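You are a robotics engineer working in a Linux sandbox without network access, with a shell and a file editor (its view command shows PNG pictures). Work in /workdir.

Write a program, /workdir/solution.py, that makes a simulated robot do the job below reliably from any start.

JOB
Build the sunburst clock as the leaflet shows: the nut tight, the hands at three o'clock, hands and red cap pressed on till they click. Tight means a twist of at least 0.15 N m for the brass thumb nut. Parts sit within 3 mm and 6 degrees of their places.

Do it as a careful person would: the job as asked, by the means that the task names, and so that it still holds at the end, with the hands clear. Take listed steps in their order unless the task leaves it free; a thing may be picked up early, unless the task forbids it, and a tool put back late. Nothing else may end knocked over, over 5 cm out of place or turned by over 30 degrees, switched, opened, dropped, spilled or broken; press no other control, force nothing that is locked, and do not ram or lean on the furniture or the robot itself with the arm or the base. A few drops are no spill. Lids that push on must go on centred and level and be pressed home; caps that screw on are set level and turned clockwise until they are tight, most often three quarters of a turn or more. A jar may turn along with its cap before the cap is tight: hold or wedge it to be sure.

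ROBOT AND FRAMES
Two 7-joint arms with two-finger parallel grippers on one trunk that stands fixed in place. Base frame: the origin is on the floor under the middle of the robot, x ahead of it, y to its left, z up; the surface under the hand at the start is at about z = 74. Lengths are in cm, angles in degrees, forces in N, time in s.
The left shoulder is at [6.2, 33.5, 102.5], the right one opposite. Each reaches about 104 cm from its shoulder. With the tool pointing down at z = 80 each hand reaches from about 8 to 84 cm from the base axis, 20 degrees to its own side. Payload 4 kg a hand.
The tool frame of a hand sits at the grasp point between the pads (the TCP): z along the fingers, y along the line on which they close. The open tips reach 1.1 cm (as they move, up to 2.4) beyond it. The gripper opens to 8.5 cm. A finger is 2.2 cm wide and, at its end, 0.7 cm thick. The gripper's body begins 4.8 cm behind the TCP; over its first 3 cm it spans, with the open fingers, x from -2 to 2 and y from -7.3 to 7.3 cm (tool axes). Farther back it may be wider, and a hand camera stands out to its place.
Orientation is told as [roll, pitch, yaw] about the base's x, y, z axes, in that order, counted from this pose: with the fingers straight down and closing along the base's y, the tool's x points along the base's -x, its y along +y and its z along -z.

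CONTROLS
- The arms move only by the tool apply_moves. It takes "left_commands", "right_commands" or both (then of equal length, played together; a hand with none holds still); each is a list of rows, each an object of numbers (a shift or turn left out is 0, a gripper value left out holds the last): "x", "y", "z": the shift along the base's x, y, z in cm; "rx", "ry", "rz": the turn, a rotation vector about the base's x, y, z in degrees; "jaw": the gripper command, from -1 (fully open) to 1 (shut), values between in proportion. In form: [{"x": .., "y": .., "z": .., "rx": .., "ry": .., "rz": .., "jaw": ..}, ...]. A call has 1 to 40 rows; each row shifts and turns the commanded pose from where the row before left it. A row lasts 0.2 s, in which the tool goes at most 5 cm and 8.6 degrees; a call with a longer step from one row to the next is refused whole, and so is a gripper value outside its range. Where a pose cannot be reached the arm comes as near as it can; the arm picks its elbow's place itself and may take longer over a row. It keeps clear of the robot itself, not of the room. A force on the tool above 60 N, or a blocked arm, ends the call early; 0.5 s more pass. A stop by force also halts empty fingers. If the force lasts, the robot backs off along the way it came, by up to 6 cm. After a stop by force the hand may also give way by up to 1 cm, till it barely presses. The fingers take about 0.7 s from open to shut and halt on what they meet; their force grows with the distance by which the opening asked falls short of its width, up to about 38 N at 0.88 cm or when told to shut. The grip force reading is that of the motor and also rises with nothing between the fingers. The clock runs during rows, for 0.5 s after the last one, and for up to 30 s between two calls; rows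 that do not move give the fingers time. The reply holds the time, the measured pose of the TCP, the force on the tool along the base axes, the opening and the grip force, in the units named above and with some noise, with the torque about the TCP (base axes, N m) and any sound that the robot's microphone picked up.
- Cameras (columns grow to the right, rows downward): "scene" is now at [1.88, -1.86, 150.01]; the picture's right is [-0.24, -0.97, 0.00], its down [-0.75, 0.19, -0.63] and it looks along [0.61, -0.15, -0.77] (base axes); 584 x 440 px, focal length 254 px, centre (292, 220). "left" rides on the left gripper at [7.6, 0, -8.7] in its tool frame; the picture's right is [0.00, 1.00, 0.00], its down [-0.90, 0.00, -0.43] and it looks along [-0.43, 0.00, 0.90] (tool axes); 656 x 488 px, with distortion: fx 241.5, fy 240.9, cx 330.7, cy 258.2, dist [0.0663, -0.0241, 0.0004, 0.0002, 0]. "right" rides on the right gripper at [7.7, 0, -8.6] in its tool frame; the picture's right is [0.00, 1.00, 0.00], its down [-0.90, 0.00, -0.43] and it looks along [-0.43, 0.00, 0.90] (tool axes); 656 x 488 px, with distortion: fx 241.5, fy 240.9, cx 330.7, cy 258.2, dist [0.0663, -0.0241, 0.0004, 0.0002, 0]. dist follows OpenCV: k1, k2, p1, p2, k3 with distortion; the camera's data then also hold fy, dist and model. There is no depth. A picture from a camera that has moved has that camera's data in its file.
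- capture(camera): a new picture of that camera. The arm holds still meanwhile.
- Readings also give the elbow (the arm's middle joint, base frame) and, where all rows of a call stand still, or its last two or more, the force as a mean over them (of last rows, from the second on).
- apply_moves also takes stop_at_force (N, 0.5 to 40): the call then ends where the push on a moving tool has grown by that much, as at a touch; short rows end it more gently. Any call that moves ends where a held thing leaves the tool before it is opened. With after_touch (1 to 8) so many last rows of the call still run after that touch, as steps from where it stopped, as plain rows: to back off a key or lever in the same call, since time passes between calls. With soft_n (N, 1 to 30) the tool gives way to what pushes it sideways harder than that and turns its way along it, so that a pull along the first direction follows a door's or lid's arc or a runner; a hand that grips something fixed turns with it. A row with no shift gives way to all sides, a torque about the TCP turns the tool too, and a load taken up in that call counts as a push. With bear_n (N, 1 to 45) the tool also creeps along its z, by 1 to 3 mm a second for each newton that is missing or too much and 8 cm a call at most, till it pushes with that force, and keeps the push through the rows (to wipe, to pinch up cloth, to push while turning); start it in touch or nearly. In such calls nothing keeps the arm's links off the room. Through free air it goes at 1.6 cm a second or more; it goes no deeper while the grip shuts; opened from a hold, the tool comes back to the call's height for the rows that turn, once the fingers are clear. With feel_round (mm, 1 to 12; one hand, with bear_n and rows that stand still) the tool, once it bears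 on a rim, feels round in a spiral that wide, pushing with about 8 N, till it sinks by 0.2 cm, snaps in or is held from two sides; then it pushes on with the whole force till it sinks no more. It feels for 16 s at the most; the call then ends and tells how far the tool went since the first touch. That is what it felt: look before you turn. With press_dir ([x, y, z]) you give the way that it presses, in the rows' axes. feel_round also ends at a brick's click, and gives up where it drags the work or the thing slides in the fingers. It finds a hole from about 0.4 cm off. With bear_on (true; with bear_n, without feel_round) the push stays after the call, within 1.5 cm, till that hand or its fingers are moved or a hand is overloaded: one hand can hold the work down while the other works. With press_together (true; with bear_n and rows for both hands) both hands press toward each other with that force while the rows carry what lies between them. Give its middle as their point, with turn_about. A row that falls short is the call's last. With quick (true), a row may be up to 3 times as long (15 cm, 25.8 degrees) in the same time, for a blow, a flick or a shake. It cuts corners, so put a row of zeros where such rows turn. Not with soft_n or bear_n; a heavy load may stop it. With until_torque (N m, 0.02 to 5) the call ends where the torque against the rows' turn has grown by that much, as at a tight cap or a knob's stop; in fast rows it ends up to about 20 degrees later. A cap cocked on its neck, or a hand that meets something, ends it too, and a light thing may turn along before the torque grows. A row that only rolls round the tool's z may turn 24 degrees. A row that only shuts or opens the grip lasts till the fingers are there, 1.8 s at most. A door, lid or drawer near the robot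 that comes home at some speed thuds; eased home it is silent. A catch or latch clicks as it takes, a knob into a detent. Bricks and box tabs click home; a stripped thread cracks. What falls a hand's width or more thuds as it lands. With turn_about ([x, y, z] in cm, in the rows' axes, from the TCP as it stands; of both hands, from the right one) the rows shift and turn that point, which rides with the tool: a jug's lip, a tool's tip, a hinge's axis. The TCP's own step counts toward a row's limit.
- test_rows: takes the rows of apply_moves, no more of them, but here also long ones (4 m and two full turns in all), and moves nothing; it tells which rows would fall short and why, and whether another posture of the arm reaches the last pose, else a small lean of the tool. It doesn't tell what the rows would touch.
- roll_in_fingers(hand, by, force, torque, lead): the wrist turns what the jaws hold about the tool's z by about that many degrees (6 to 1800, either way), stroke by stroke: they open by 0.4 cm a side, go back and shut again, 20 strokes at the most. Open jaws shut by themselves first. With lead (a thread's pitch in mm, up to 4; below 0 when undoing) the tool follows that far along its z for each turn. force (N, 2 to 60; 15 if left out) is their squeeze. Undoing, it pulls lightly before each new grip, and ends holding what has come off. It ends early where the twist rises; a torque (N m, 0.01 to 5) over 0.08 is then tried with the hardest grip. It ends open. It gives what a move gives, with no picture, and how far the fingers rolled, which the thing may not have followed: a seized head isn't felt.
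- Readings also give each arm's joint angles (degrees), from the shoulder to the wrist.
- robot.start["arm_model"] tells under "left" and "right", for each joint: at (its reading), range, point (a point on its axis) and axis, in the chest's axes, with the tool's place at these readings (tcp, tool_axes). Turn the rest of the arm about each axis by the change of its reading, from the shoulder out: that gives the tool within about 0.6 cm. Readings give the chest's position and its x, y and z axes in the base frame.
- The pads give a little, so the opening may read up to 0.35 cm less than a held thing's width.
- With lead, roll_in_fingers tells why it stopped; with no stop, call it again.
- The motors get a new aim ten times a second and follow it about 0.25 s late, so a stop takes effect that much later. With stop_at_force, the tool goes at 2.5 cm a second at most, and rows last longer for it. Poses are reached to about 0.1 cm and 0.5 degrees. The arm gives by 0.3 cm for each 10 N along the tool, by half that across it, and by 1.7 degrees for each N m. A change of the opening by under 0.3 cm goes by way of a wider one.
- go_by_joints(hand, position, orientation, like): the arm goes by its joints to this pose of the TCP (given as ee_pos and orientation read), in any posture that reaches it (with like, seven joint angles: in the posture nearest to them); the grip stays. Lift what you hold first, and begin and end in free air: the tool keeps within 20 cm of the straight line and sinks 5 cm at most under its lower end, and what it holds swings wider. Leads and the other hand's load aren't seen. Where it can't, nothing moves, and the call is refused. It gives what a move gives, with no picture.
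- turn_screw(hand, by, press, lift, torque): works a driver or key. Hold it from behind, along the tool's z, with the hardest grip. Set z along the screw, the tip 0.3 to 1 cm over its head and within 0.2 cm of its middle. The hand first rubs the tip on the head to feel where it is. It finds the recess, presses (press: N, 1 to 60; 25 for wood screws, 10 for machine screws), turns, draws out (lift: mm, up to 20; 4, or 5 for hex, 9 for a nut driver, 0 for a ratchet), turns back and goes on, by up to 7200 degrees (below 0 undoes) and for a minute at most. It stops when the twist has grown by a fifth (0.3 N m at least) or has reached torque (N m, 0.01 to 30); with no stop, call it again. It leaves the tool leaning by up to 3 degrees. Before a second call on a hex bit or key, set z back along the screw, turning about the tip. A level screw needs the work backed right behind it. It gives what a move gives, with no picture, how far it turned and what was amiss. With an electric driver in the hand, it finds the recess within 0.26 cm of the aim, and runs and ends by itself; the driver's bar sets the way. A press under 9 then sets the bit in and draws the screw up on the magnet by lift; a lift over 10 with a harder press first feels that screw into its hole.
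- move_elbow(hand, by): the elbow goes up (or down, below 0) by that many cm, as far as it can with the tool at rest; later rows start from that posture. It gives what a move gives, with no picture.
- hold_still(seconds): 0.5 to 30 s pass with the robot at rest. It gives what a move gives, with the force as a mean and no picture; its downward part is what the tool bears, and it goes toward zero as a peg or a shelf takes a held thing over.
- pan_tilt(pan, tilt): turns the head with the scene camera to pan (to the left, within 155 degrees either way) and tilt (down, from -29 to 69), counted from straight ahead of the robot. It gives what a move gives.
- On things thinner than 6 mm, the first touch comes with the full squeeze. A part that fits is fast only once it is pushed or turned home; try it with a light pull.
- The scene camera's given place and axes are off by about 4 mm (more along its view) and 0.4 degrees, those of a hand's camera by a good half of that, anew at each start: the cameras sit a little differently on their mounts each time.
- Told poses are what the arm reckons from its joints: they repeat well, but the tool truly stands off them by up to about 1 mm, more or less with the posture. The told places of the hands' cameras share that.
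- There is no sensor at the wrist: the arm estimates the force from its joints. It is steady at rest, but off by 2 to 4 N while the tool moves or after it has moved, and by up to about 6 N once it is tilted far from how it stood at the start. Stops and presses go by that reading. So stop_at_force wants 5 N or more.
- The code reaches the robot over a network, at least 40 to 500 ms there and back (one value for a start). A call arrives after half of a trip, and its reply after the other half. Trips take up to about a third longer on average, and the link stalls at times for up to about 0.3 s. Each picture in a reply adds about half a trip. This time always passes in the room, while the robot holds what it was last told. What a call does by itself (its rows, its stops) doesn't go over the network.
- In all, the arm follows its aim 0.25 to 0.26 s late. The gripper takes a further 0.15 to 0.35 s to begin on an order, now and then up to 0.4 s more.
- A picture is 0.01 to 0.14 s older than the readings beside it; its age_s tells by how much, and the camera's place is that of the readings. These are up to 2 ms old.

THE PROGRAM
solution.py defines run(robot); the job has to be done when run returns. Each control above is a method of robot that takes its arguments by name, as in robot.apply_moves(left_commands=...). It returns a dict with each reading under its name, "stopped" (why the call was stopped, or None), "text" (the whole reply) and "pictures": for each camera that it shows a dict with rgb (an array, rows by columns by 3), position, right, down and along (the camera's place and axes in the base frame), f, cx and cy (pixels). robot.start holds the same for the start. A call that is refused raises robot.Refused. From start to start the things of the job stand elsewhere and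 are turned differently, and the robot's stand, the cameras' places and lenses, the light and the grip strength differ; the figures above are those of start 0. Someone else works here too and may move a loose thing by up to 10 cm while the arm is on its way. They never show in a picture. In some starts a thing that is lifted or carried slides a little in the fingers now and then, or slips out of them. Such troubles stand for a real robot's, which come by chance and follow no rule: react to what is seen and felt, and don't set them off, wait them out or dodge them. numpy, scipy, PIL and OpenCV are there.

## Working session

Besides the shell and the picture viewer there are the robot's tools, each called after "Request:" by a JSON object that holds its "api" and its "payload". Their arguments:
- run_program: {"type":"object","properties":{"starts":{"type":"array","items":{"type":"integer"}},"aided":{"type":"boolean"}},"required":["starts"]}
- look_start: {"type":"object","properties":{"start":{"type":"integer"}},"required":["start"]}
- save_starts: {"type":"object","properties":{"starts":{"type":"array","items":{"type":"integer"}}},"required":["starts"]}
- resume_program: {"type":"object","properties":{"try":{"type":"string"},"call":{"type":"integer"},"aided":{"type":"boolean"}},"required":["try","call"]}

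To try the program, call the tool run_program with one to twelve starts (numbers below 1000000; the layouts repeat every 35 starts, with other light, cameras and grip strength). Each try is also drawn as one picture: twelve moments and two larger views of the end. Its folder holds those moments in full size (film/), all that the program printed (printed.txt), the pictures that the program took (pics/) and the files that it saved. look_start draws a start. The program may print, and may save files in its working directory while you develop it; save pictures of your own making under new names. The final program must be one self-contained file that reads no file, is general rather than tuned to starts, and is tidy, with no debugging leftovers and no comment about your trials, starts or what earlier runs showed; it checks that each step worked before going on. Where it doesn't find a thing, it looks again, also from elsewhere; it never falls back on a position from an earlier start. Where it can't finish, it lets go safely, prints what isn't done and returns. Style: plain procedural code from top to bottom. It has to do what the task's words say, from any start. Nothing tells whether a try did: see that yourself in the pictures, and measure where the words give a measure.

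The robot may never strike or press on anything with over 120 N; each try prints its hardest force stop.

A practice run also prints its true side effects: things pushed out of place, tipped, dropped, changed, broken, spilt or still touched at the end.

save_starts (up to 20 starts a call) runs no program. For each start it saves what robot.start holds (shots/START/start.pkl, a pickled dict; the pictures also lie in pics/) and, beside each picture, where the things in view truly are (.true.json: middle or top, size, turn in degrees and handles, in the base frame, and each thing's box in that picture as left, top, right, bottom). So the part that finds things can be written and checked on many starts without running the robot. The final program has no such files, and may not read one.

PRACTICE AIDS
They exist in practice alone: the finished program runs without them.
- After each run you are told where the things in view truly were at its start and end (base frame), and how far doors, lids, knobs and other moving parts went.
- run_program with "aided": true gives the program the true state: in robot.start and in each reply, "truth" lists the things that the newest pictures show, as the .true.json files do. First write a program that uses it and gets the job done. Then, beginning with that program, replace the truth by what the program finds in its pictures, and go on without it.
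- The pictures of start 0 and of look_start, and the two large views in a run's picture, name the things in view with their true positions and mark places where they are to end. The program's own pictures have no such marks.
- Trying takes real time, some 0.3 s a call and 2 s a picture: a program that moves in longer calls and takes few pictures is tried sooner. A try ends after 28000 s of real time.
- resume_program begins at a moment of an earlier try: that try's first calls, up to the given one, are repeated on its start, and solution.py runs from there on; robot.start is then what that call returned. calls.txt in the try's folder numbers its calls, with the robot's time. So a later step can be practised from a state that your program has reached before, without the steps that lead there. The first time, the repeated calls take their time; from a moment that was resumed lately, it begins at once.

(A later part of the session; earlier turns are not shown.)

```bash
cd /workdir; cat dev/src/a_head.py dev/src/b_see.py
```

```text
"""Build the sunburst clock in the leaflet's order.

Lengths are in cm, angles in degrees. A pose is a 4x4 matrix in the robot's base frame.
The frame of a part sits under its hole, with z up and y towards twelve o'clock.
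The grid printed on the project board serves to locate the hand cameras exactly.
"""
from itertools import product
from types import SimpleNamespace

import cv2
import numpy as np
from scipy import ndimage
from scipy.optimize import least_squares
from scipy.spatial.transform import Rotation

S = SimpleNamespace()  # what is known of the robot and the table


class Trouble(Exception):
    """A step did not work out."""


# ---------------------------------------------------------------- poses

UP = np.array([0.0, 0.0, 1.0])
DOWN = np.diag([-1.0, 1.0, -1.0])  # the tool's axes with the fingers straight down


def wrap(angle, middle=0.0):
    return (angle - middle + 180) % 360 - 180 + middle


def unit(v):
    return v / np.maximum(np.linalg.norm(v, axis=-1, keepdims=True), 1e-9)


def ramp(value, low, high):
    return np.clip((value - low) / (high - low), 0, 1)


def turn(vector):
    return Rotation.from_rotvec(vector, degrees=True).as_matrix()


def turn_of(axes):
    return Rotation.from_matrix(axes).as_rotvec(degrees=True)


def pose(axes, place):
    T = np.zeros(np.shape(axes)[:-2] + (4, 4))
    T[..., :3, :3], T[..., :3, 3], T[..., 3, 3] = axes, place, 1
    return T


def level_pose(x, y, z, yaw=0.0):
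    return pose(turn([0, 0, yaw]), [x, y, z])


def raised(T, height):
    return level_pose(0, 0, height) @ T


def nudged(T, step, pivot):
    """T turned by step[3:] about the pivot, then shifted by step[:3]."""
    R = turn(step[3:])
    return pose(R, pivot - R @ pivot + step[:3]) @ T


def inverse(T):
    return np.linalg.inv(T)


def apply(T, points):
    return np.asarray(points, float) @ T[:3, :3].T + T[:3, 3]


def yaw_of(T):
    return np.degrees(np.arctan2(T[..., 1, 0] - T[..., 0, 1], T[..., 0, 0] + T[..., 1, 1]))


def tilt_of(T):
    return np.degrees(np.arccos(np.clip(T[2, 2], -1, 1)))


def apart(A, B):
    """Level distance between two poses."""
    return np.linalg.norm(A[:2, 3] - B[:2, 3])


# ---------------------------------------------------------------- the kit

TABLE_TOP = 74.0
BOARD_TOP = 74.8
BOARD_HALF = np.array([42.0, 16.5])
BOARD_HUE = np.array([0.73, 1.0, 1.21])  # red, green and blue of the board in white light
GRID = np.array([0.9973, 0.9945])  # the lines lie two such units apart
CRADLE = level_pose(0, 2, 0)  # in the frame of the board, whose y points to the leaflet
SPINDLE = 6.95  # height of the shaft's tip over the board
PIN = 2.1  # the locating pin stands this far from the shaft, towards twelve
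PITCH = 0.125  # of the thread
THREAD = 0.75  # the nut meets the thread this far above its seat
QUARTERS = np.array([[0, 1], [1, 0], [0, -1], [-1, 0]])


def circle(radius, z, x=0.0, y=0.0):
    a = np.radians(np.arange(0, 360, 10))
    return np.c_[x + radius * np.cos(a), y + radius * np.sin(a), np.full(len(a), z)]


def drum(radius, bottom, top, x=0.0, y=0.0):
    return np.r_[circle(radius, bottom, x, y), circle(radius, top, x, y)]


def petals():
    t = np.linspace(0, 1, 7)
    rim = []
    for i in range(12):
        along, half = 6.24 + t * (3.54 if i % 3 else 4.93), 1.44 * (1 - t ** 2.2)
        petal = np.c_[np.r_[along, along[-2:0:-1]], np.r_[-half, half[-2:0:-1]], np.full(12, 0.5)]
        rim.append(petal @ turn([0, 0, 30 * i]).T)
    return np.vstack(rim)


def kit_part(title, colour, radius, height, seat, hole, **more):
    """A round part; the other parts add to this.

    shapes: (kind, colour, points) that outline it; marks: (colour, weight, points) that tell
    how it is turned; bumps: (x, y, radius, top) of what stands in the fingers' way;
    handles: where the fingers take it, and width: how wide it is there.
    """
    part = SimpleNamespace(title=title, colour=colour, radius=radius, height=height, seat=seat,
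                           shapes=[("solid", colour, drum(radius, 0, height)),
                                   ("flat", colour, circle(radius, height))], marks=[],
                           bumps=[(0, 0, radius, height)], handles=[(0, 0, 0)], width=2 * radius,
                           span=radius, plate=False, pointer=None, clicks=False)
    vars(part).update(more)
    if hole:
        part.shapes.append(("hole", colour, circle(hole, height)))
    return part


def kit_plate(title, colour, radius, seat, rim, stud_ring, stud_radius, stud_colours):
    studs = stud_ring * QUARTERS
    span = np.linalg.norm(rim[:, :2], axis=1).max()
    shapes = [("flat", colour, rim), ("hole", colour, circle(0.27, 0.5, 0, PIN))]
    shapes += [("solid", c, drum(0.945 * stud_radius, 0.5, 1.38, *s)) for c, s in zip(stud_colours, studs)]
    marks = [(c, 0.25, circle(0.3, 1.2, *s)[::9]) for c, s in zip(stud_colours, studs)]
    return kit_part(title, colour, radius, 0.5, seat, 0.44, shapes=shapes, marks=marks, span=span,
                    bumps=[(0, 0, span, 0.5)] + [(*s, stud_radius, 1.7) for s in studs],
                    handles=[(*s, 0.5) for s in studs], width=2 * stud_radius, plate=True)


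def kit_hand(title, seat, hole, pointer, blade):
    """blade: pairs of distance from the hole and half width."""
    R = turn([0, 0, pointer])
    along, half = np.array(blade).T
    rim = np.c_[np.r_[along, along[::-1]], np.r_[-half, half[::-1]], np.full(2 * len(along), 0.12)]
    spine = np.c_[np.linspace(1.3, along[-1] - 0.7, 8), np.zeros(8), np.full(8, 0.12)]
    around = np.r_[spine + [0, 1.1, 0], spine - [0, 1.1, 0]]
    return kit_part(title, "dark", 0.8, 0.8, seat, hole, span=along[-1], pointer=pointer, clicks=True,
                    shapes=[("solid", "dark", drum(0.8, 0, 0.8)), ("open", "dark", rim @ R.T)],
                    marks=[("dark", 1, spine @ R.T), ("dark", -1, around @ R.T)],
                    bumps=[(0, 0, 0.8, 0.8)] + [(*p[:2], 0.7, 0.15) for p in spine[1::2] @ R.T])


def kit_movement():
    corners = 2.8 * np.array([[1, 1], [-1, 1], [-1, -1], [1, -1]])
    case = np.r_[np.c_[corners, np.full(4, 1.2)], np.c_[corners, np.full(4, 1.6)]]
    shapes = [("solid", "dark", case), ("solid", "brass", drum(0.385, 1.7, 4.5)),
              ("solid", "brass", drum(0.17, 5.5, 6.7))]
    return kit_part("movement", "dark", 2.8, 1.6, 0, 0, shapes=shapes, span=5.5, marks=[("dark", 1, 0.85 * case)],
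                    bumps=[(0, 0, 5.3, 1.6), (0, PIN, 0.25, 3.0), (0, 0, 0.4, SPINDLE)])


PARTS = {
    "movement": kit_movement(),
    "sunburst": kit_plate("gold sunburst", "brass", 7.5, 1.6, petals(), 7.95, 0.8, ["purple"] * 4),
    "face": kit_plate("clock face", "white", 6.4, 2.1, circle(6.4, 0.5), 5.4, 0.64,
                      ["red", "gold", "gold", "gold"]),
    "ring": kit_part("purple ring", "purple", 1.6, 0.8, 2.6, 0.44),
    "nut": kit_part("thumb nut", "brass", 1.19, 0.9, 3.4, 0.4,
                    shapes=[("solid", "brass", np.r_[drum(1.19, 0.15, 0.75), drum(1.04, 0, 0.9)])]),
    "hour": kit_hand("hour hand", 4.55, 0.3, 0, [(0.9, 0.26), (1.65, 0.26), (2.27, 0.66), (3.62, 0.03)]),
    "minute": kit_hand("minute hand", 5.45, 0.2, 90, [(0.9, 0.23), (2.4, 0.23), (3.3, 0.43), (5.27, 0.03)]),
    "cap": kit_part("red cap", "red", 0.75, 1.2, 6.33, 0, clicks=True,
                    shapes=[("solid", "red", np.r_[drum(0.75, 0.1, 0.97), circle(0.44, 1.2)])]),
}
ORDER = ["sunburst", "face", "ring", "nut", "hour", "minute", "cap"]


# ---------------------------------------------------------------- pictures

def make_view(picture):
    u, _, v = np.linalg.svd(np.array([picture["right"], picture["down"], picture["along"]], float))
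    return SimpleNamespace(camera=pose((u @ v).T, picture["position"]), tool=None, width=None,
                           focal=np.array([picture["f"], picture.get("fy", picture["f"])]),
                           centre=np.array([picture["cx"], picture["cy"]]),
                           dist=np.array(picture.get("dist", np.zeros(5)), float),
                           rgb=cv2.GaussianBlur(np.asarray(picture["rgb"], np.float32), (0, 0), 0.6))


def project(view, points):
    q = (points - view.camera[:3, 3]) @ view.camera[:3, :3]
    x, y = (np.clip(q[..., i] / np.maximum(q[..., 2], 1e-3), -1.8, 1.8) for i in (0, 1))
    k, r2 = view.dist, x * x + y * y
    gain = 1 + r2 * (k[0] + r2 * (k[1] + r2 * k[4]))
    u = x * gain + 2 * k[2] * x * y + k[3] * (r2 + 2 * x * x)
    v = y * gain + 2 * k[3] * x * y + k[2] * (r2 + 2 * y * y)
    return np.where((r2 < 3)[..., None], np.stack([u, v], -1) * view.focal + view.centre, -1e3)


def sample(image, pixels):
    grid = pixels.reshape(len(pixels), -1, 2).astype(np.float32)
    values = cv2.remap(image, grid[..., 0], grid[..., 1], cv2.INTER_LINEAR)
    return values.reshape(pixels.shape[:-1] + image.shape[2:])


def tip_length(width):
    """How far the finger tips reach beyond the grasp point."""
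    return np.interp(width, [2.1, 2.9, 4.25, 6.4, 8.5], [2.4, 2.34, 2.2, 1.77, 1.08])


def in_sight(view, points):
    """Which points are in the picture and not behind the gripper."""
    pixels = project(view, points)
    seen = ((pixels > 6) & (pixels < np.array(view.rgb.shape[1::-1]) - 7)).all(-1)
    if view.tool is not None:
        to_tool = inverse(view.tool)
        eye, q = apply(to_tool, view.camera[:3, 3]), apply(to_tool, points)
        for x in (1.2, 0.4, -0.4, -1.2):
            share = (eye[0] - x) / np.maximum(eye[0] - q[..., 0], 1e-6)
            y = np.abs(eye[1] + share * (q[..., 1] - eye[1])) - view.width / 2
            back = tip_length(view.width) - eye[2] - share * (q[..., 2] - eye[2])
            finger = (back > -0.15) & (y > -0.12 - 0.3 * np.maximum(back - 3.5, 0)) & (y < 1.1 + 1.2 * back)
            seen &= (share >= 1) | ~(finger | (back > tip_length(view.width) + 3.2))
    return seen


def board_raster(step, half, z=0.0):
    x, y = np.meshgrid(np.arange(-half[0], half[0] + 0.01, step), np.arange(-half[1], half[1] + 0.01, step))
    return apply(S.board, np.stack([x, y, np.full_like(x, z)], -1))


def sort_colours(view):
    """Balance the picture on the board's blue and rate each pixel for the colours of the kit."""
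    spots = board_raster(1.0, BOARD_HALF - 1)
    colours = sample(view.rgb, project(view, spots))[in_sight(view, spots)]
    colours = colours[colours[:, 1] > 1.08 * colours[:, 0] + 3]
    light = np.median(colours[:, 1]) if len(colours) > 20 else 150.0
    colours = colours[colours.max(1) < 245]
    gain = BOARD_HUE / np.median(colours / colours[:, 1:2], 0) if len(colours) > 20 else np.ones(3)
    burnt = ramp(view.rgb.max(2), 243, 254)
    balanced = view.rgb * (1 + (1 - burnt[..., None]) * (gain - 1))
    hue, sat, value = cv2.split(cv2.cvtColor(balanced.astype(np.float32), cv2.COLOR_RGB2HSV))
    sat = sat * value / (value + 6)

    def near(middle, half):
        return ramp(np.abs(wrap(hue - middle)), half + 6, half - 6)

    vivid = ramp(sat * (1 + 1.2 * burnt), 0.14, 0.26)
    warm = near(45, 22)
    gold = warm * ramp(sat, 0.48, 0.62)
    white = (1 - vivid) * ramp(value / light, 0.5, 0.95)
    glare = (1 - vivid) * ramp(value / min(1.6 * light, 250), 0.8, 1)
    tones = {"blue": near(200, 35) * vivid, "gold": gold, "white": white,
             "wood": warm * vivid - gold * vivid,
             "brass": np.minimum(0.55 * warm * vivid + 0.45 * gold + glare, 1),
             "purple": near(283, 32) * ramp(sat, 0.15, 0.3),
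             "red": near(355, 18) * ramp(sat, 0.2, 0.4),
             "dark": np.maximum((1 - vivid) * ramp(value / light, 1.7, 0.5), ramp(value / light, 0.3, 0.15))}
    view.tones = {colour: tone.astype(np.float32) for colour, tone in tones.items()}


# ---------------------------------------------------------------- fitting poses to pictures

def peak_of(curve, score):
    """For each row, the best index by score, and the curve's peak there to a fraction of a step."""
    rows, i = np.arange(len(curve)), score[:, 1:-1].argmax(1) + 1
    before, at, after = curve[rows, i - 1], curve[rows, i], curve[rows, i + 1]
    return i, np.clip(0.5 * (before - after) / np.minimum(before - 2 * at + after, -1e-9), -1, 1)


def fit_pose(find_marks, T, pivot, spread, reaches):
    """Move T so that its marks fall on what the pictures show; spread tells how far it may be off.

    find_marks(T, reach) lists (view, points, normals in the picture, gaps in pixels, weights).
    """
    total, prior = np.zeros(6), np.asarray(spread, float) ** -2
    for reach in reaches:
        rows, gaps, weights = [np.zeros((0, 6))], [[]], [[]]
        for view, points, normals, gap, weight in find_marks(nudged(T, total, pivot), reach):
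            pixels = project(view, points)
            slope = np.stack([((project(view, points + 0.01 * e) - pixels) * normals).sum(1) * 100
                              for e in np.eye(3)], 1)
            rows.append(np.c_[slope, np.radians(np.cross(points - pivot - total[:3], slope))])
            gaps.append(gap)
            weights.append(weight)
        J, gaps, weights = np.vstack(rows), np.concatenate(gaps), np.concatenate(weights)
        step = np.zeros(6)
        for scale in reach * np.array([1, 0.6, 0.4, 0.3, 0.3]):
            weighted = J.T * (2 * weights / (1 + ((J @ step - gaps) / scale) ** 2))
            step = np.linalg.solve(weighted @ J + np.diag(prior), weighted @ gaps - prior * total)
        total += step
    return nudged(T, total, pivot)


def grid_marks(view, board, reach):
    """Where the board's grid lines are seen, up to reach / 10 cm from where they are expected."""
    lines = [(x, y, 1, 0) for x in range(-40, 41, 2) for y in range(-14, 15, 2)]
    lines = np.array(lines + [(x, y, 0, 1) for x in range(-39, 40, 2) for y in range(-15, 16, 2)], float)
    points = apply(board, np.c_[lines[:, :2] * GRID, np.zeros(len(lines))])
    across = lines[:, 2:] @ board[:3, :2].T
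    along = np.cross(board[:3, 2], across)
    pixels = project(view, points)
    normals = unit(project(view, points + 0.1 * along) - pixels)[:, ::-1] * [1, -1]
    zoom = ((project(view, points + 0.1 * across) - pixels) * normals).sum(1) * 10
    use = in_sight(view, points) & (np.abs(zoom) > 5)
    if not use.any():
        return []
    points, across, along, normals, zoom = (a[use] for a in (points, across, along, normals, zoom))
    offsets = np.linspace(-0.92, 0.92, 47)
    patch = project(view, points[:, None, None] + across[:, None, None] * offsets[:, None, None]
                    + along[:, None, None] * np.linspace(-0.7, 0.7, 7)[:, None])
    shade = np.log(sample(view.rgb, patch)[..., :2].sum(-1) + 5).mean(2)
    ridge = ndimage.gaussian_filter1d(shade, 1.1) - ndimage.gaussian_filter1d(shade, 4.5, mode="nearest")
    on_board = ndimage.minimum_filter1d(sample(view.tones["blue"], patch).mean(2), 11) > 0.6
    crest = ridge == ndimage.maximum_filter1d(ridge, 3)
    score = ridge * (on_board & crest & (np.abs(offsets) <= reach / 10))
    i, fraction = peak_of(ridge, score)
    return [(view, points, normals, (offsets[i] + 0.04 * fraction) * zoom, 1.0 * (score.max(1) > 0.012))]


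def locate_camera(view, spread):
    """Correct the camera's pose by the grid. Returns how many pieces of line agree with it."""
    seen = fit_pose(lambda T, reach: grid_marks(view, T, reach), S.board, view.camera[:3, 3],
                    [spread] * 3 + [1.5 * spread] * 3, (7, 4, 2) if spread > 0.3 else (5, 2))
    view.camera = S.board @ inverse(seen) @ view.camera
    return sum(weight[np.abs(gap) < 0.8].sum() for *_, gap, weight in grid_marks(view, S.board, 2))


def outline(view, T, kind, points):
    """Evenly spaced points on the outline of one shape, with their outward normals in the picture."""
    points = apply(T, points)
    if kind == "solid":
        points = points[cv2.convexHull(project(view, points).astype(np.float32), returnPoints=False).ravel()]
    points = np.r_[points, points[:1]]
    pixels = project(view, points)
    sides = np.diff(pixels, axis=0)
    outward = np.sign((pixels[:-1, 0] * sides[:, 1] - pixels[:-1, 1] * sides[:, 0]).sum())
    lengths = np.linalg.norm(sides, axis=1) + 1e-9
    ends = np.cumsum(lengths)
    total = ends[-2] if kind == "open" else ends[-1]
    count = int(np.clip(total / 2.5, 8, 200))
    at = (np.arange(count) + 0.5) * total / count
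    i = np.searchsorted(ends, at)
    spaced = points[i + 1] + ((ends[i] - at) / lengths[i])[:, None] * (points[i] - points[i + 1])
    return spaced, unit(sides[i])[:, ::-1] * [1, -1] * outward * (-1 if kind == "hole" else 1)


def edge_marks(views, shapes, T, reach):
    """For each shape and view, the edges found within reach pixels of the outline."""
    marks = []
    offsets = np.arange(-np.ceil(reach) - 3, np.ceil(reach) + 3.5)
    for view in views:
        for kind, colour, points in shapes:
            if not in_sight(view, apply(T, points)).any():
                continue
            points, normals = outline(view, T, kind, points)
            use = in_sight(view, points)
            if not use.any():
                continue
            points, normals = points[use], normals[use]
            patch = (project(view, points)[:, None, None] + normals[:, None, None] * offsets[:, None, None]
                     + (normals[:, ::-1] * [1, -1])[:, None, None] * np.array([[-1], [0], [1]]))
            rgb = sample(view.rgb, patch).mean(2)
            change = ndimage.gaussian_filter1d(rgb - 0.55 * rgb.mean(2, keepdims=True), 0.8, 1, 1, mode="nearest")
            edge = np.linalg.norm(change, axis=2) / (rgb.mean((1, 2))[:, None] + 25)
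            tone = sample(view.tones[colour], patch).mean(2)
            if kind == "hole":
                tone = tone * rgb.sum(2) / (rgb.sum(2).max(1, keepdims=True) + 1)
            inner, outer = np.roll(tone, 2, 1), np.roll(tone, -2, 1)
            likely = np.clip(2.5 * (inner - outer), 0, 1) * 0.7 + 0.3 * ramp(inner, 0.1, 0.5)
            crest = edge == ndimage.maximum_filter1d(edge, 3)
            weight = np.tanh(edge / 0.06) * likely * crest * (np.abs(offsets) <= reach)
            i, fraction = peak_of(edge, weight * np.exp(-0.5 * (offsets / reach) ** 2))
            marks.append((view, points, normals, offsets[i] + fraction, weight[np.arange(len(i)), i]))
    return marks


def match(name, views, T):
    """How well the part at this pose agrees with the views, from 0 to 1, in the worst of them."""
    shapes = [shape for shape in PARTS[name].shapes if shape[0] != "hole" or not on_shaft(T)]
    scores = []
    for view in views:
        marks = edge_marks([view], shapes, T, 2)
        rated = [weight * np.exp(-0.5 * (gap / 1.2) ** 2) for *_, gap, weight in marks]
        count = sum(len(r) for r in rated)
        whole = sum(len(outline(view, T, kind, points)[0]) for kind, _, points in shapes) if count else 1
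        scores.append(sum(r.sum() for r in rated) / max(count, 0.45 * whole))
    return min(scores)


def refine(name, views, T, spread, reaches=(6, 4, 3, 2, 2)):
    """Fit the part's outline to the views. Returns its pose and how well it matches."""
    part = PARTS[name]
    fitted = fit_pose(lambda at, reach: edge_marks(views, part.shapes, at, reach), T,
                      apply(T, [0, 0, part.height / 2]), spread, reaches)
    if not part.marks:
        fitted = fitted @ level_pose(0, 0, 0, -yaw_of(inverse(T) @ fitted))
    return fitted, match(name, views, fitted)


LYING = (1, 1, 0.001, 0.01, 0.01, 15)  # spreads for a part that lies flat at a known height
SLIDING = (0.2, 0.2, 0.7, 0.01, 0.01, 15)  # for one that sits level on the shaft at some height
FREE = (1, 1, 0.7, 20, 20, 20)


def best_yaw(name, view, T):
    """Turn the part about its own axis so that its marks fit the picture."""
    if not PARTS[name].marks:
        return T
    yaws = np.arange(0, 360, 3)
    axes = T[:3, :3] @ turn(yaws[:, None] * [0, 0, 1])
    score = 0
    for colour, weight, points in PARTS[name].marks:
        spots = np.einsum("nij,kj->nki", axes, points) + T[:3, 3]
        tone = sample(view.tones[colour], project(view, spots)) * in_sight(view, spots)
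        score = score + weight * tone.mean(1)
    return T @ level_pose(0, 0, 0, yaws[ndimage.gaussian_filter1d(score, 1, mode="wrap").argmax()])


def quarter_turn(views, T, z, rate):
    """Turn T by quarters so that the pin's place rates best; also returns by how much it wins."""
    scores = np.zeros(4)
    for view in views:
        for i, (x, y) in enumerate(PIN * QUARTERS):
            spots = apply(T, np.stack([circle(0.1, z, x, y), circle(0.55, z, x, y)]))
            scores[i] += rate(view, project(view, spots)) * in_sight(view, spots).all() / len(views)
    return T @ level_pose(0, 0, 0, -90 * scores.argmax()), np.diff(np.sort(scores))[-1]


def hole_darkness(view, pixels):
    middle, around = sample(view.rgb[..., 0], pixels).mean(1) + 10
    return 1 - middle / around


def pin_shine(view, pixels):
    return sample(view.tones["brass"], pixels)[0].mean()


def on_shaft(T):
    return "movement" in S.where and apart(T, S.where["movement"]) < 0.6


def beyond_edge(point):
    """How far a point lies outside the board, and the level way outward from there."""
    local = apply(inverse(S.board), point)[:2]
    beyond = np.abs(local) - BOARD_HALF
    way = np.sign(local) * unit(np.maximum(beyond, 1e-3 * (beyond == beyond.max())))
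    return beyond @ np.abs(way), S.board[:3, :2] @ way


def height_at(points, margin=0.0, skip=None):
    """Top of the table and of the known things within the margin of these points."""
    x, y, _ = np.moveaxis(apply(inverse(S.board), points), -1, 0)
    over_board = (np.abs(x) < BOARD_HALF[0] + 0.1) & (np.abs(y) < BOARD_HALF[1] + 0.1)
    leaflet = (np.abs(x) < 30 + margin) * (TABLE_TOP + 2 * (y + margin - 19.5))
    top = np.maximum(np.where(over_board, BOARD_TOP, TABLE_TOP), leaflet)
    for name, T in S.where.items():
        for bump_x, bump_y, radius, height in PARTS[name].bumps if name != skip else []:
            bump = apply(T, [bump_x, bump_y, height])
            near = np.hypot(points[..., 0] - bump[0], points[..., 1] - bump[1]) < radius + margin
            top = np.maximum(top, near * (max(bump[2], T[2, 3]) + radius * np.linalg.norm(T[2, :2])))
    return top


def resting_place(name, view, point):
    """Where the part lies whose top is seen in line with this point: on the clock, board or table."""
    eye, part = view.camera[:3, 3], PARTS[name]

    def lying_at(z):
        place = eye + (point - eye) * (z + part.height - eye[2]) / (point[2] - eye[2])
        return level_pose(*place[:2], z, yaw_of(S.board))

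    levels = [(part.seat, 0.6)] if "movement" in S.where else []
    levels += [(PARTS[n].seat + 0.5, PARTS[n].span - 1) for n in ("face", "sunburst") if n in S.done and n != name]
    for height, radius in levels:
        if apart(lying_at(BOARD_TOP + height), S.where["movement"]) < radius:
            return lying_at(BOARD_TOP + height)
    return lying_at(BOARD_TOP if beyond_edge(point)[0] < part.radius / 2 else TABLE_TOP)


def tipped(name, T):
    """The part at this place, tipped over the board's edge with its rim on the table."""
    radius, tilts = PARTS[name].radius, np.radians(np.arange(1, 50, 0.2))
    beyond, outward = beyond_edge(T[:3, 3])
    tilt = tilts[np.abs(radius * np.sin(tilts) + beyond * np.tan(tilts) - BOARD_TOP + TABLE_TOP).argmin()]
    axes = turn(np.cross([0, 0, np.degrees(tilt)], outward)) @ turn([0, 0, yaw_of(T)])
    return pose(axes, [*T[:2, 3], TABLE_TOP + radius * np.sin(tilt)])


def detect(name, view):
    """Look for a part in the whole picture. Returns its pose, as if it lay flat, and its match."""
    part, step = PARTS[name], 0.5 if PARTS[name].radius > 2 else 0.2
    spots = board_raster(step, BOARD_HALF + [9, 5], part.height)
    seen = in_sight(view, spots) & (np.linalg.norm(spots - view.camera[:3, 3], axis=-1) < 55)
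    seen = seen.astype(np.float32)
    tone = sample(view.tones[part.colour], project(view, spots)) * seen
    inner = part.span - 1 if name == "sunburst" else part.radius + 0.45
    n = int((inner + 1) / step) + 1
    radius = step * np.hypot(*np.mgrid[-n:n + 1, -n:n + 1])
    contrast = 0
    for sign, kernel in ((1, radius < part.radius), (-1, (radius > inner) & (radius < inner + 1))):
        kernel = (kernel / kernel.sum()).astype(np.float32)
        sums = [cv2.filter2D(a, -1, kernel, borderType=cv2.BORDER_CONSTANT) for a in (tone, seen)]
        contrast = contrast + sign * sums[0] / np.maximum(sums[1], 0.7 if sign > 0 else 0.2)
    peaks = np.argwhere((contrast == ndimage.maximum_filter(contrast, n)) & (contrast > 0.12))
    peaks = sorted(peaks, key=lambda p: -contrast[tuple(p)])[:3 if part.radius > 2 else 10]
    rival = {"hour": "minute", "minute": "hour"}.get(name)
    best = None, 0.0
    for peak in peaks:
        start = resting_place(name, view, spots[tuple(peak)])
        T, score = refine(name, [view], best_yaw(name, view, start), LYING)
        score *= in_sight(view, apply(T, circle(part.radius, part.height))).mean() ** 0.5
        if not on_shaft(T) and height_at(T[:3, 3], 0.3, name) > max(T[2, 3], BOARD_TOP) + 0.3:
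            score *= 0.5
        if score > best[1]:
            if not rival or refine(rival, [view], best_yaw(rival, view, start), LYING)[1] < score:
                best = T, score
    return best


def measure(name, views, sightings):
    """The part's pose from two views in which it was sighted, however it lies, and its match."""
    part = PARTS[name]
    middle = np.array([0, 0, part.height / 2])
    eyes = [view.camera[:3, 3] for view in views]
    ways = [unit(apply(T, 1.4 * middle) - eye) for T, eye in zip(sightings, eyes)]
    across = [np.eye(3) - np.outer(way, way) for way in ways]
    centre = np.linalg.solve(sum(across), sum(a @ eye for a, eye in zip(across, eyes))) - 0.4 * middle
    fits = [refine(name, views, T, LYING) for T in sightings]
    if abs(beyond_edge(centre)[0]) < part.radius + 1:
        yaw = yaw_of(max(fits, key=lambda fit: fit[1])[0])
        on_board, on_table = (refine(name, views, level_pose(*centre[:2], z, yaw), LYING)
                              for z in (BOARD_TOP, TABLE_TOP))
        on_edge = level_pose(*centre, yaw), 0
        for _ in range(3):
            on_edge = refine(name, views, tipped(name, on_edge[0]), LYING)
        fits = [fit for fit, low, high in ((on_board, -99, 0.1), (on_edge, -0.4, part.radius),
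                                           (on_table, part.radius - 0.12, 99))
                if low < beyond_edge(fit[0][:3, 3])[0] < high] or fits
    T, score = max(fits, key=lambda fit: fit[1])
    if on_shaft(T) and not part.plate:
        T, score = refine(name, views, level_pose(*centre[:2], centre[2] - middle[2], yaw_of(T)), SLIDING)
    elif score < 0.5 or part.plate:
        tilts = [t * turn([0, 0, a])[0] for t in (30, 90) for a in range(0, 360, 60) if not part.plate]
        axes = [turn(tilt) @ T[:3, :3] for tilt in [[0, 0, 0]] + tilts]
        if part.pointer is not None:
            axes.append(axes[0] @ turn(180 * turn([0, 0, part.pointer])[:, 0]))
        starts = [T] + [pose(R, centre - R @ middle) for R in axes]
        free = max((refine(name, views, start, FREE) for start in starts), key=lambda fit: fit[1])
        if free[1] > score + 0.12:
            T, score = free
    if name == "sunburst":
        T, lead = quarter_turn(views, T, 0.5, hole_darkness)
        score *= lead > 0.08
    return T, score


def board_in(view):
    """The board's rough pose in a picture of the whole scene, and the share of it that shows."""
    x, y = np.meshgrid(np.arange(160), np.arange(-130, 130))
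    spots = np.stack([x, y, np.full(x.shape, BOARD_TOP)], -1)
    colours = sample(view.rgb / view.rgb.mean((0, 1)), project(view, spots))
    tint = (colours[..., 2] - colours[..., 0]) / (colours[..., 2] + colours[..., 0] + 0.1)
    blue_not_wood = (ramp(tint, 0.07, 0.15) - ramp(-tint, 0.07, 0.15)).astype(np.float32)
    around = np.moveaxis(np.mgrid[-50:51, -50:51][::-1], 0, -1)
    best = None, 0.0
    for yaw in range(-180, 0):
        beyond = (np.abs(around @ turn([0, 0, yaw])[:2, :2]) - BOARD_HALF).max(-1)
        kernel = (1.5 * ramp(beyond, 0.5, -0.5) - 0.5 * (beyond < 3)).astype(np.float32)
        scores = cv2.filter2D(blue_not_wood, -1, kernel, borderType=cv2.BORDER_CONSTANT) / (4 * BOARD_HALF.prod())
        if scores.max() > best[1]:
            best = level_pose(*spots.reshape(-1, 3)[scores.argmax()], yaw), scores.max()
    if best[0] is not None and best[0][:2, 1] @ best[0][:2, 3] < 0:
        return best[0] @ level_pose(0, 0, 0, 180), best[1]
    return best
```

```bash
cd /workdir; cat dev/src/c_arm.py dev/src/d_look.py dev/src/e_plan.py
```

```text
# ---------------------------------------------------------------- moving the arm in use

SHOULDER = {"left": np.array([6.2, 33.5, 102.5]), "right": np.array([6.2, -33.5, 102.5])}
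SIDE = {"left": -1, "right": 1}
UPPER_ARM, FOREARM, WRIST_TO_TOOL = 42.1, 31.4, 30.95
OPEN = 8.5


def reading(name):
    return np.array(S.reply[f"{S.hand}_{name}"])


def told_tool():
    axes = Rotation.from_euler("xyz", reading("orientation"), degrees=True).as_matrix()
    return pose(axes @ DOWN, reading("ee_pos"))


def tool():
    return S.drift[S.hand] @ told_tool()


def posture(hand, T):
    """For tool poses T: the wrist's distance and bearing from the shoulder, its roll and its bend."""
    wrist = T[..., :3, 3] - WRIST_TO_TOOL * T[..., :3, 2] - SHOULDER[hand]
    reach, bearing = np.linalg.norm(wrist, axis=-1), np.arctan2(wrist[..., 1], wrist[..., 0])
    cosine = (reach ** 2 + FOREARM ** 2 - UPPER_ARM ** 2) / (2 * reach * FOREARM)
    slope = np.arcsin(wrist[..., 2] / reach) - np.arccos(np.clip(cosine, -1, 1))
    forearm = np.stack([np.cos(slope) * np.cos(bearing), np.cos(slope) * np.sin(bearing), np.sin(slope)], -1)
    roll = wrap(SIDE[hand] * (yaw_of(T[..., :3, :3] @ DOWN) - np.degrees(bearing)), 180)
    return reach, np.degrees(bearing), roll, np.degrees(np.arccos((forearm * T[..., :3, 2]).sum(-1)))


def strain(hand, T):
    """How near the tool poses are to the arm's limits; infinite beyond them."""
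    reach, _, roll, bend = posture(hand, T)
    nearness = ramp(reach, 69, 71.5) + 2 * ramp(np.abs(roll - 180), 115, 155) + ramp(bend, 100, 108)
    return np.where((reach > 30) & (reach < 71.5) & (np.abs(roll - 180) < 155) & (bend < 108), nearness, np.inf)


def gripper_discs(width):
    """Level discs (x, y, z and radius in the tool's frame) that cover the gripper from below."""
    half, tip = width / 2, tip_length(width)
    finger = np.array([(x, half + 0.4, tip, 0.55) for x in (-1.1, 0, 1.1)]
                      + [(0, half + 1, tip - 1.5, 1.3), (0, half + 2.5, tip - 3.2, 1.7), (0, 5.5, -4, 2.3)])
    return np.r_[finger, finger * [1, -1, 1, 1], [(0, 0, -4.6, 2.5), (4, 0, -5.8, 3), (7.6, 0, -6.5, 3.5)]]


def part_discs(name, T):
    """The same for a part at the pose T."""
    bumps = np.array(PARTS[name].bumps)
    return np.c_[apply(T, bumps[:, :3] * [1, 1, 0]), bumps[:, 2]]


def carried(T, discs):
    return np.einsum("...ij,kj->...ki", T[..., :3, :3], discs[:, :3]) + T[..., None, :3, 3]


def clearance(T, discs, margin=0.0, skip=None):
    """The least height of the discs over what stands under them, for poses T."""
    points = carried(T, discs)
    return (points[..., 2] - height_at(points, discs[:, 3] + margin, skip)).min(-1)


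def poses_between(start, goal, step, swing):
    """Tool poses in steps of at most step cm and swing degrees; the wrist rolls the way it can."""
    (_, bearing, roll, _), (_, goal_bearing, goal_roll, _) = posture(S.hand, start), posture(S.hand, goal)
    yaws = np.array([bearing + SIDE[S.hand] * wrap(roll, reading("joint angles")[6] + 180),
                     goal_bearing + SIDE[S.hand] * goal_roll])
    leans = [turn_of(T[:3, :3] @ DOWN @ turn(-yaw * UP)) for T, yaw in zip((start, goal), yaws)]
    angle = abs(yaws[1] - yaws[0]) + np.linalg.norm(leans[1] - leans[0])
    count = int(max(np.linalg.norm((goal - start)[:3, 3]) / step, angle / swing)) + 2
    axes = turn(np.linspace(*leans, count)) @ turn(np.linspace(*yaws, count)[:, None] * UP) @ DOWN
    return pose(axes, np.linspace(start[:3, 3], goal[:3, 3], count))


def aimed():
    return S.drift[S.hand] @ S.aim[S.hand]


def note(reply, anew=False):
    """Keep a reply, and keep track of the pose that the arm is holding to."""
    S.reply, S.heard = reply, S.heard + str(reply.get("heard") or "")
    told = told_tool()
    step = np.r_[(told - S.aim[S.hand])[:3, 3], turn_of(told[:3, :3] @ S.aim[S.hand][:3, :3].T)]
    anew = anew or reply["stopped"] or np.linalg.norm(step[:3]) > 0.5 or np.linalg.norm(step[3:]) > 2
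    S.aim[S.hand] = told if anew else nudged(S.aim[S.hand], 0.25 * step, told[:3, 3])
    return reply["stopped"]


def send(rows, **options):
    return note(S.robot.apply_moves(**{f"{S.hand}_commands": rows}, **options))


def follow(way, width=None, **limits):
    """Move the tool through these poses. Tells why it stopped early, if it did."""
    way = list(inverse(S.drift[S.hand]) @ np.array(way))
    while way:
        rows, aim = [], S.aim[S.hand]
        for T in way[:38]:
            shift, spin = np.round([(T - aim)[:3, 3], turn_of(T[:3, :3] @ aim[:3, :3].T)], 2)
            aim = pose(turn(spin) @ aim[:3, :3], aim[:3, 3] + shift)
            rows.append(dict(zip(("x", "y", "z", "rx", "ry", "rz"), np.r_[shift, spin].tolist())))
        if width is not None:
            rows[0]["jaw"] = 1 - 2 * width / OPEN
        S.aim[S.hand], way = aim, way[38:]
        stopped = send(rows + [{}, {}], **limits)
        if stopped or apart(S.aim[S.hand], aim) > 0.5:
            return stopped


def move(goal, step=1.0, swing=4.0, **limits):
    return follow(poses_between(aimed(), goal, step, swing)[1:], **limits)


def set_fingers(width):
    send([{"jaw": 1 - 2 * width / OPEN}])


def travel(goal, width=None):
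    """Go to the goal over whatever stands in the way; a load is carried slowly and low."""
    step, swing, height = (1.5, 5, 1.2) if S.load else (3.3, 8, 3)
    discs = np.r_[gripper_discs(reading("grip_width")), gripper_discs(width or reading("grip_width"))]
    if S.load:
        discs = np.r_[discs, part_discs(S.load, S.hold)]
    for _ in range(2):
        way = poses_between(aimed(), goal, step, swing)
        lifts = np.maximum(height - clearance(way, discs, 2.0, S.load), BOARD_TOP + 2.4 + height - way[:, 2, 3])
        lifts = ndimage.maximum_filter1d(np.maximum(lifts, 0), 3)
        index = np.arange(len(way))
        lifts = (lifts - 0.9 * step * np.abs(index[:, None] - index)).max(1)
        rise = [raised(way[0], z) for z in np.linspace(0, lifts[0], int(lifts[0] / step) + 2)[1:]]
        sink = [raised(goal, z) for z in np.linspace(lifts[-1], 0, int(lifts[-1] / step) + 2)]
        if width is not None and follow(rise):
            raise Trouble("the arm was stopped on its way up")
        across = [raised(T, z) for T, z in zip(way, lifts)]
        stopped = follow((rise if width is None else []) + across + sink, width)
        if stopped:
            raise Trouble(f"the arm was stopped: {stopped}")
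        miss = inverse(goal) @ tool()
        if np.linalg.norm(miss[:3, 3]) < 0.6 and np.linalg.norm(turn_of(miss[:3, :3])) < 2:
            return
    raise Trouble("the arm does not get there")


def rest_pose(hand):
    return pose(turn(SIDE[hand] * 90 * UP) @ DOWN, SHOULDER[hand] + [38, -12 * SIDE[hand], -4])


def unfold():
    """Bring the arm to its rest pose with the elbow up, however it stood."""
    rest = rest_pose(S.hand)
    _, bearing, roll, _ = posture(S.hand, rest)
    try:
        note(S.robot.go_by_joints(hand=S.hand, position=rest[:3, 3].tolist(),
                                  orientation=[0, 0, float(yaw_of(rest[:3, :3] @ DOWN))],
                                  like=[float(SIDE[S.hand] * bearing), 16, 0, 100, 0, 64, float(roll - 180)]), True)
    except S.robot.Refused:
        move(rest, 4, 8)


# ---------------------------------------------------------------- looking

def take_picture():
    """A picture of the hand's camera, placed where the arm reckons it to be."""
    view = make_view(S.robot.capture(camera=S.hand)["pictures"][S.hand])
    view.told = view.camera
    view.camera = S.bias[S.hand] @ view.told @ S.mount.get(S.hand, np.eye(4))
    view.tool, view.width = S.bias[S.hand] @ view.told @ inverse(S.lens[S.hand]), reading("grip_width")
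    sort_colours(view)
    return view


def look():
    """A picture placed by the board's grid, which also tells how far the arm's readings are off."""
    view = take_picture()
    reckoned = view.camera
    enough = locate_camera(view, 0.12) > 30
    correction = view.camera @ inverse(reckoned)
    if not enough or np.linalg.norm((correction @ view.tool - view.tool)[:3, 3]) > 0.45:
        correction = np.eye(4)
    view.camera, view.tool = correction @ reckoned, correction @ view.tool
    S.drift[S.hand] = correction @ S.bias[S.hand]
    return view


def go_to_see(point, roll, offset):
    """Bring the point to this offset in the tool's frame, leaning no more than the reach requires."""
    outward = unit((point - SHOULDER[S.hand]) * [1, 1, 0])
    yaw = np.degrees(np.arctan2(outward[1], outward[0])) + SIDE[S.hand] * roll
    for lean in range(0, 65, 5):
        axes = turn(lean * np.cross(outward, UP)) @ turn(yaw * UP) @ DOWN
        T = pose(axes, point - axes @ offset)
        T = raised(T, max(3 - clearance(T, gripper_discs(OPEN), 2.0), BOARD_TOP + SPINDLE + 3.5 - T[2, 3], 0))
        if posture(S.hand, T)[0] < 70.5:
            break
    travel(T, OPEN)


def find_board():
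    pan, tilt = S.reply["head pan, tilt"]
    for more in (0, 30, -30, 60, -60):
        S.reply = S.robot.pan_tilt(pan=pan + more, tilt=tilt)
        S.board, share = board_in(make_view(S.robot.capture(camera="scene")["pictures"]["scene"]))
        if share > 0.5:
            return
    raise Trouble("the project board is not to be seen")


def circle_round(point, first_roll):
    """Three pictures of a point on the board, with the hand rolled a third of a turn between them."""
    views = []
    for roll in (0, 120, 240):
        go_to_see(point, first_roll + roll, [0, 0, 14])
        views.append(take_picture())
    return views


def calibrate(views):
    """From views placed by the grid, work out how the camera truly sits on the hand."""
    if min([locate_camera(view, 0.4) for view in views]) < 30:
        raise Trouble("the board's grid is not to be seen")

    def unpack(p):
        return nudged(np.eye(4), np.r_[p[:3], 0, 0, p[3]], S.board[:3, 3]), pose(turn(p[7:]), p[4:7])

    def misfit(p):
        bias, mount = unpack(p)
        errors = [inverse(view.camera) @ bias @ view.told @ mount for view in views]
        return np.concatenate([np.r_[E[:3, 3] / 0.04, turn_of(E[:3, :3]) / 0.1] for E in errors]
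                              + [p / [1, 1, 0.05, 2, 0.25, 0.25, 0.25, 0.3, 0.3, 0.3]])

    fit = least_squares(misfit, np.zeros(10))
    if np.abs(fit.fun).max() > 8:
        raise Trouble("the views of the grid disagree")
    S.bias[S.hand], S.mount[S.hand] = unpack(fit.x)


def find_movement(first_roll):
    """Fix the board's place by the movement in its cradle, and measure the movement."""
    views = circle_round(apply(S.board, [0, -1, 0]), first_roll)
    sightings = [T for T, score in (detect("movement", view) for view in views) if score > 0.35]
    if len(sightings) < 2:
        raise Trouble("the movement is not to be seen")
    place = np.mean([T[:3, 3] for T in sightings], 0)
    S.board = pose(S.board[:3, :3], place) @ inverse(CRADLE)
    calibrate(views)
    T, score = refine("movement", views, S.board @ CRADLE, LYING)
    if score < 0.35 or apart(T, S.board @ CRADLE) > 0.6:
        raise Trouble("the movement is not in its cradle")
    S.where["movement"] = quarter_turn(views, T, 2.4, pin_shine)[0]


def use(hand):
    """Go on with this arm; the other one makes room."""
    if hand != S.hand:
        travel(rest_pose(S.hand))
        S.hand = hand
    if hand not in S.mount:
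        spots = apply(S.board, [[x, -4, 0] for x in range(-32, 33, 4)])
        calibrate(circle_round(min(spots, key=lambda spot: np.linalg.norm(spot - SHOULDER[hand])), 60))


def survey(names):
    """Look over the board, from other sides too, till these parts are found."""
    best = {name: 0.28 if PARTS[name].plate else 0.42 for name in names}
    for roll, y in ((180, 0), (110, -8), (250, 8)):
        for x in (0, 26, -28):
            use(S.main)
            go_to_see(apply(S.board, [x, y, 0]), roll, [6, 0, 22])
            view = look()
            for name in names:
                T, score = detect(name, view)
                if score > best[name]:
                    S.where[name], best[name] = T, score
        if all(name in S.where for name in names):
            return


def inspect(name):
    """Measure from close by and from two sides how the part lies; search for it where it has gone."""
    span = PARTS[name].span
    for rolls in ((225, 135), (270, 180), (90, 180), (135, 225)):
        if name not in S.where:
            survey([name])
        views, sightings = [], []
        for roll in rolls if name in S.where else ():
            place = S.where[name][:3, 3]
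            distance = {hand: np.linalg.norm((place - SHOULDER[hand])[:2]) for hand in SIDE}
            use(S.main if distance[S.main] < 86 else min(SIDE, key=distance.get))
            go_to_see(place, roll, [0.9 + 0.37 * span, 0, 8.4 + 0.5 * span])
            view = look()
            T, score = detect(name, view)
            if score > (0.25 if PARTS[name].plate else 0.4):
                S.where[name] = T
                views.append(view)
                sightings.append(T)
        if len(views) == 2:
            T, score = measure(name, views, sightings)
            if score > 0.45:
                S.where[name] = T
                return
        if not views:
            S.where.pop(name, None)
    raise Trouble(f"the {PARTS[name].title} is not to be found")


# ---------------------------------------------------------------- planning

def seat_of(name):
    return S.where["movement"] @ level_pose(0, 0, PARTS[name].seat)


def opening_for(name):
    return PARTS[name].width + 1.6


def grasps(name):
    """Tool poses in the part's frame that hold it, how awkward each is, and which suit mounting."""
    part, found = PARTS[name], []
    for handle in part.handles:
        facing = np.degrees(np.arctan2(-handle[1], -handle[0])) if part.plate else part.pointer or 0
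        for twist, lean in product(range(-180, 180, 15), (0, 5, 10, 15, 20, 30, 40, -10, -20)):
            axes = turn((facing + twist + 180) * UP) @ turn([0, lean, 0]) @ DOWN
            off_middle = np.clip(-lean / 30, -0.5, 0.5)
            height = 0.2 + (1.1 - abs(off_middle)) * abs(np.sin(np.radians(lean)))
            if height > 0.5 + 0.15 * part.plate:
                continue
            grasp = pose(axes, handle + height * UP - axes @ [off_middle, 0, tip_length(part.width)])
            askew = abs(twist) if part.plate else min(abs(twist), 200 - abs(twist)) * (part.pointer is not None)
            suits = askew <= 135 if part.plate else lean == 0 and askew <= 50
            found.append((grasp, abs(lean) / 10 + askew / 40, suits))
    return [np.array(column) for column in zip(*found)]


def effort(hand, name, tools, lift):
    """How hard it is to hold the part with the tool at these poses, coming from lift cm above."""
    discs = gripper_discs(opening_for(name))
    cost = np.maximum(strain(hand, tools), strain(hand, raised(tools, lift)))
    for margin, penalty in ((0.0, np.inf), (0.6, 1.0)):
        left = np.isfinite(cost)
        cost[left] += np.where(clearance(tools[left], discs, margin, name) < 0.08, penalty, 0)
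    return cost


def room_from_sunburst(name, T):
    """How far the part at poses T is from the rim of the mounted sunburst."""
    discs = part_discs(name, np.eye(4))
    gaps = np.linalg.norm(carried(T, discs)[..., :2] - S.where["movement"][:2, 3], axis=-1) - discs[:, 3]
    return gaps.min(-1) - PARTS["sunburst"].span + 99 * (name == "sunburst")


def free_places(name):
    """Poses at which the part could be set down on the board, with their costs, the best first."""
    now, discs = S.where[name], part_discs(name, np.eye(4))
    x, y, spin = np.mgrid[-36:37:2, -12:13:2, -180:180:30].reshape(3, -1)
    places = pose(turn((yaw_of(now) + spin)[:, None] * UP), apply(S.board, np.c_[x, y, 0 * x]))
    room = room_from_sunburst(name, places)
    overhang = np.maximum(np.abs(x) - BOARD_HALF[0], np.abs(y) - BOARD_HALF[1]) + PARTS[name].span
    free = (clearance(raised(places, 0.1), discs, 1.3, name) > 0) & (room > 1.7) & (overhang < 2)
    cramped = (clearance(raised(places, 0.1), discs, 3.0, name) < 0) * 1.5 + ramp(room, 3.5, 1.7)
    costs = np.linalg.norm((places - now)[:, :2, 3], axis=1) / 10 + np.abs(spin) / 90
    costs += cramped + 2 * ramp(overhang, -8, 2)
    return [(costs[i], places[i]) for i in costs.argsort() if free[i]][:600]


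def plan(name, to_clock):
    """Choose the arm and the grasp, and the pose to bring the part to: its seat or a handier place."""
    part, now = PARTS[name], S.where[name]
    holds, awkward, suits = grasps(name)
    spins = np.array([0] if part.marks else range(-180, 180, 15))
    seats = seat_of(name) @ pose(turn(spins[:, None] * UP), 0)
    spinning = np.abs(wrap(yaw_of(seats) - yaw_of(now)))[:, None] / 180
    taking, mounting, best = {}, {}, (np.inf,)
    for hand in SIDE:
        handling = awkward + 2 * (hand != S.main)
        taking[hand] = handling + effort(hand, name, now @ holds, 3)
        seating = spinning + effort(hand, name, seats[:, None] @ holds, SPINDLE + 1.2 - part.seat)
        mounting[hand] = np.where(suits, handling + seating.min(0), np.inf)
        direct = taking[hand] + np.where(suits, seating.min(0), np.inf)
        i = direct.argmin()
        if to_clock and (tilt_of(now) < 3 or on_shaft(now)) and direct[i] < best[0]:
            best = direct[i], hand, holds[i], seats[seating[:, i].argmin()]
    least = sum(min(costs[hand].min() for hand in SIDE) for costs in (taking, mounting))
    for cost, T in free_places(name) if np.isfinite(least) and not on_shaft(now) else ():
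        if 1 + cost + least > best[0]:
            break
        there = {hand: effort(hand, name, T @ holds, 3) for hand in SIDE}
        onward = min((there[hand] + mounting[hand]).min() for hand in SIDE)
        for hand in SIDE:
            totals = 1 + cost + taking[hand] + there[hand] + onward
            if totals.min() < best[0]:
                best = totals.min(), hand, holds[totals.argmin()], T
    if len(best) == 1:
        raise Trouble(f"the {part.title} cannot be grasped where it lies")
    return best[1:]
```

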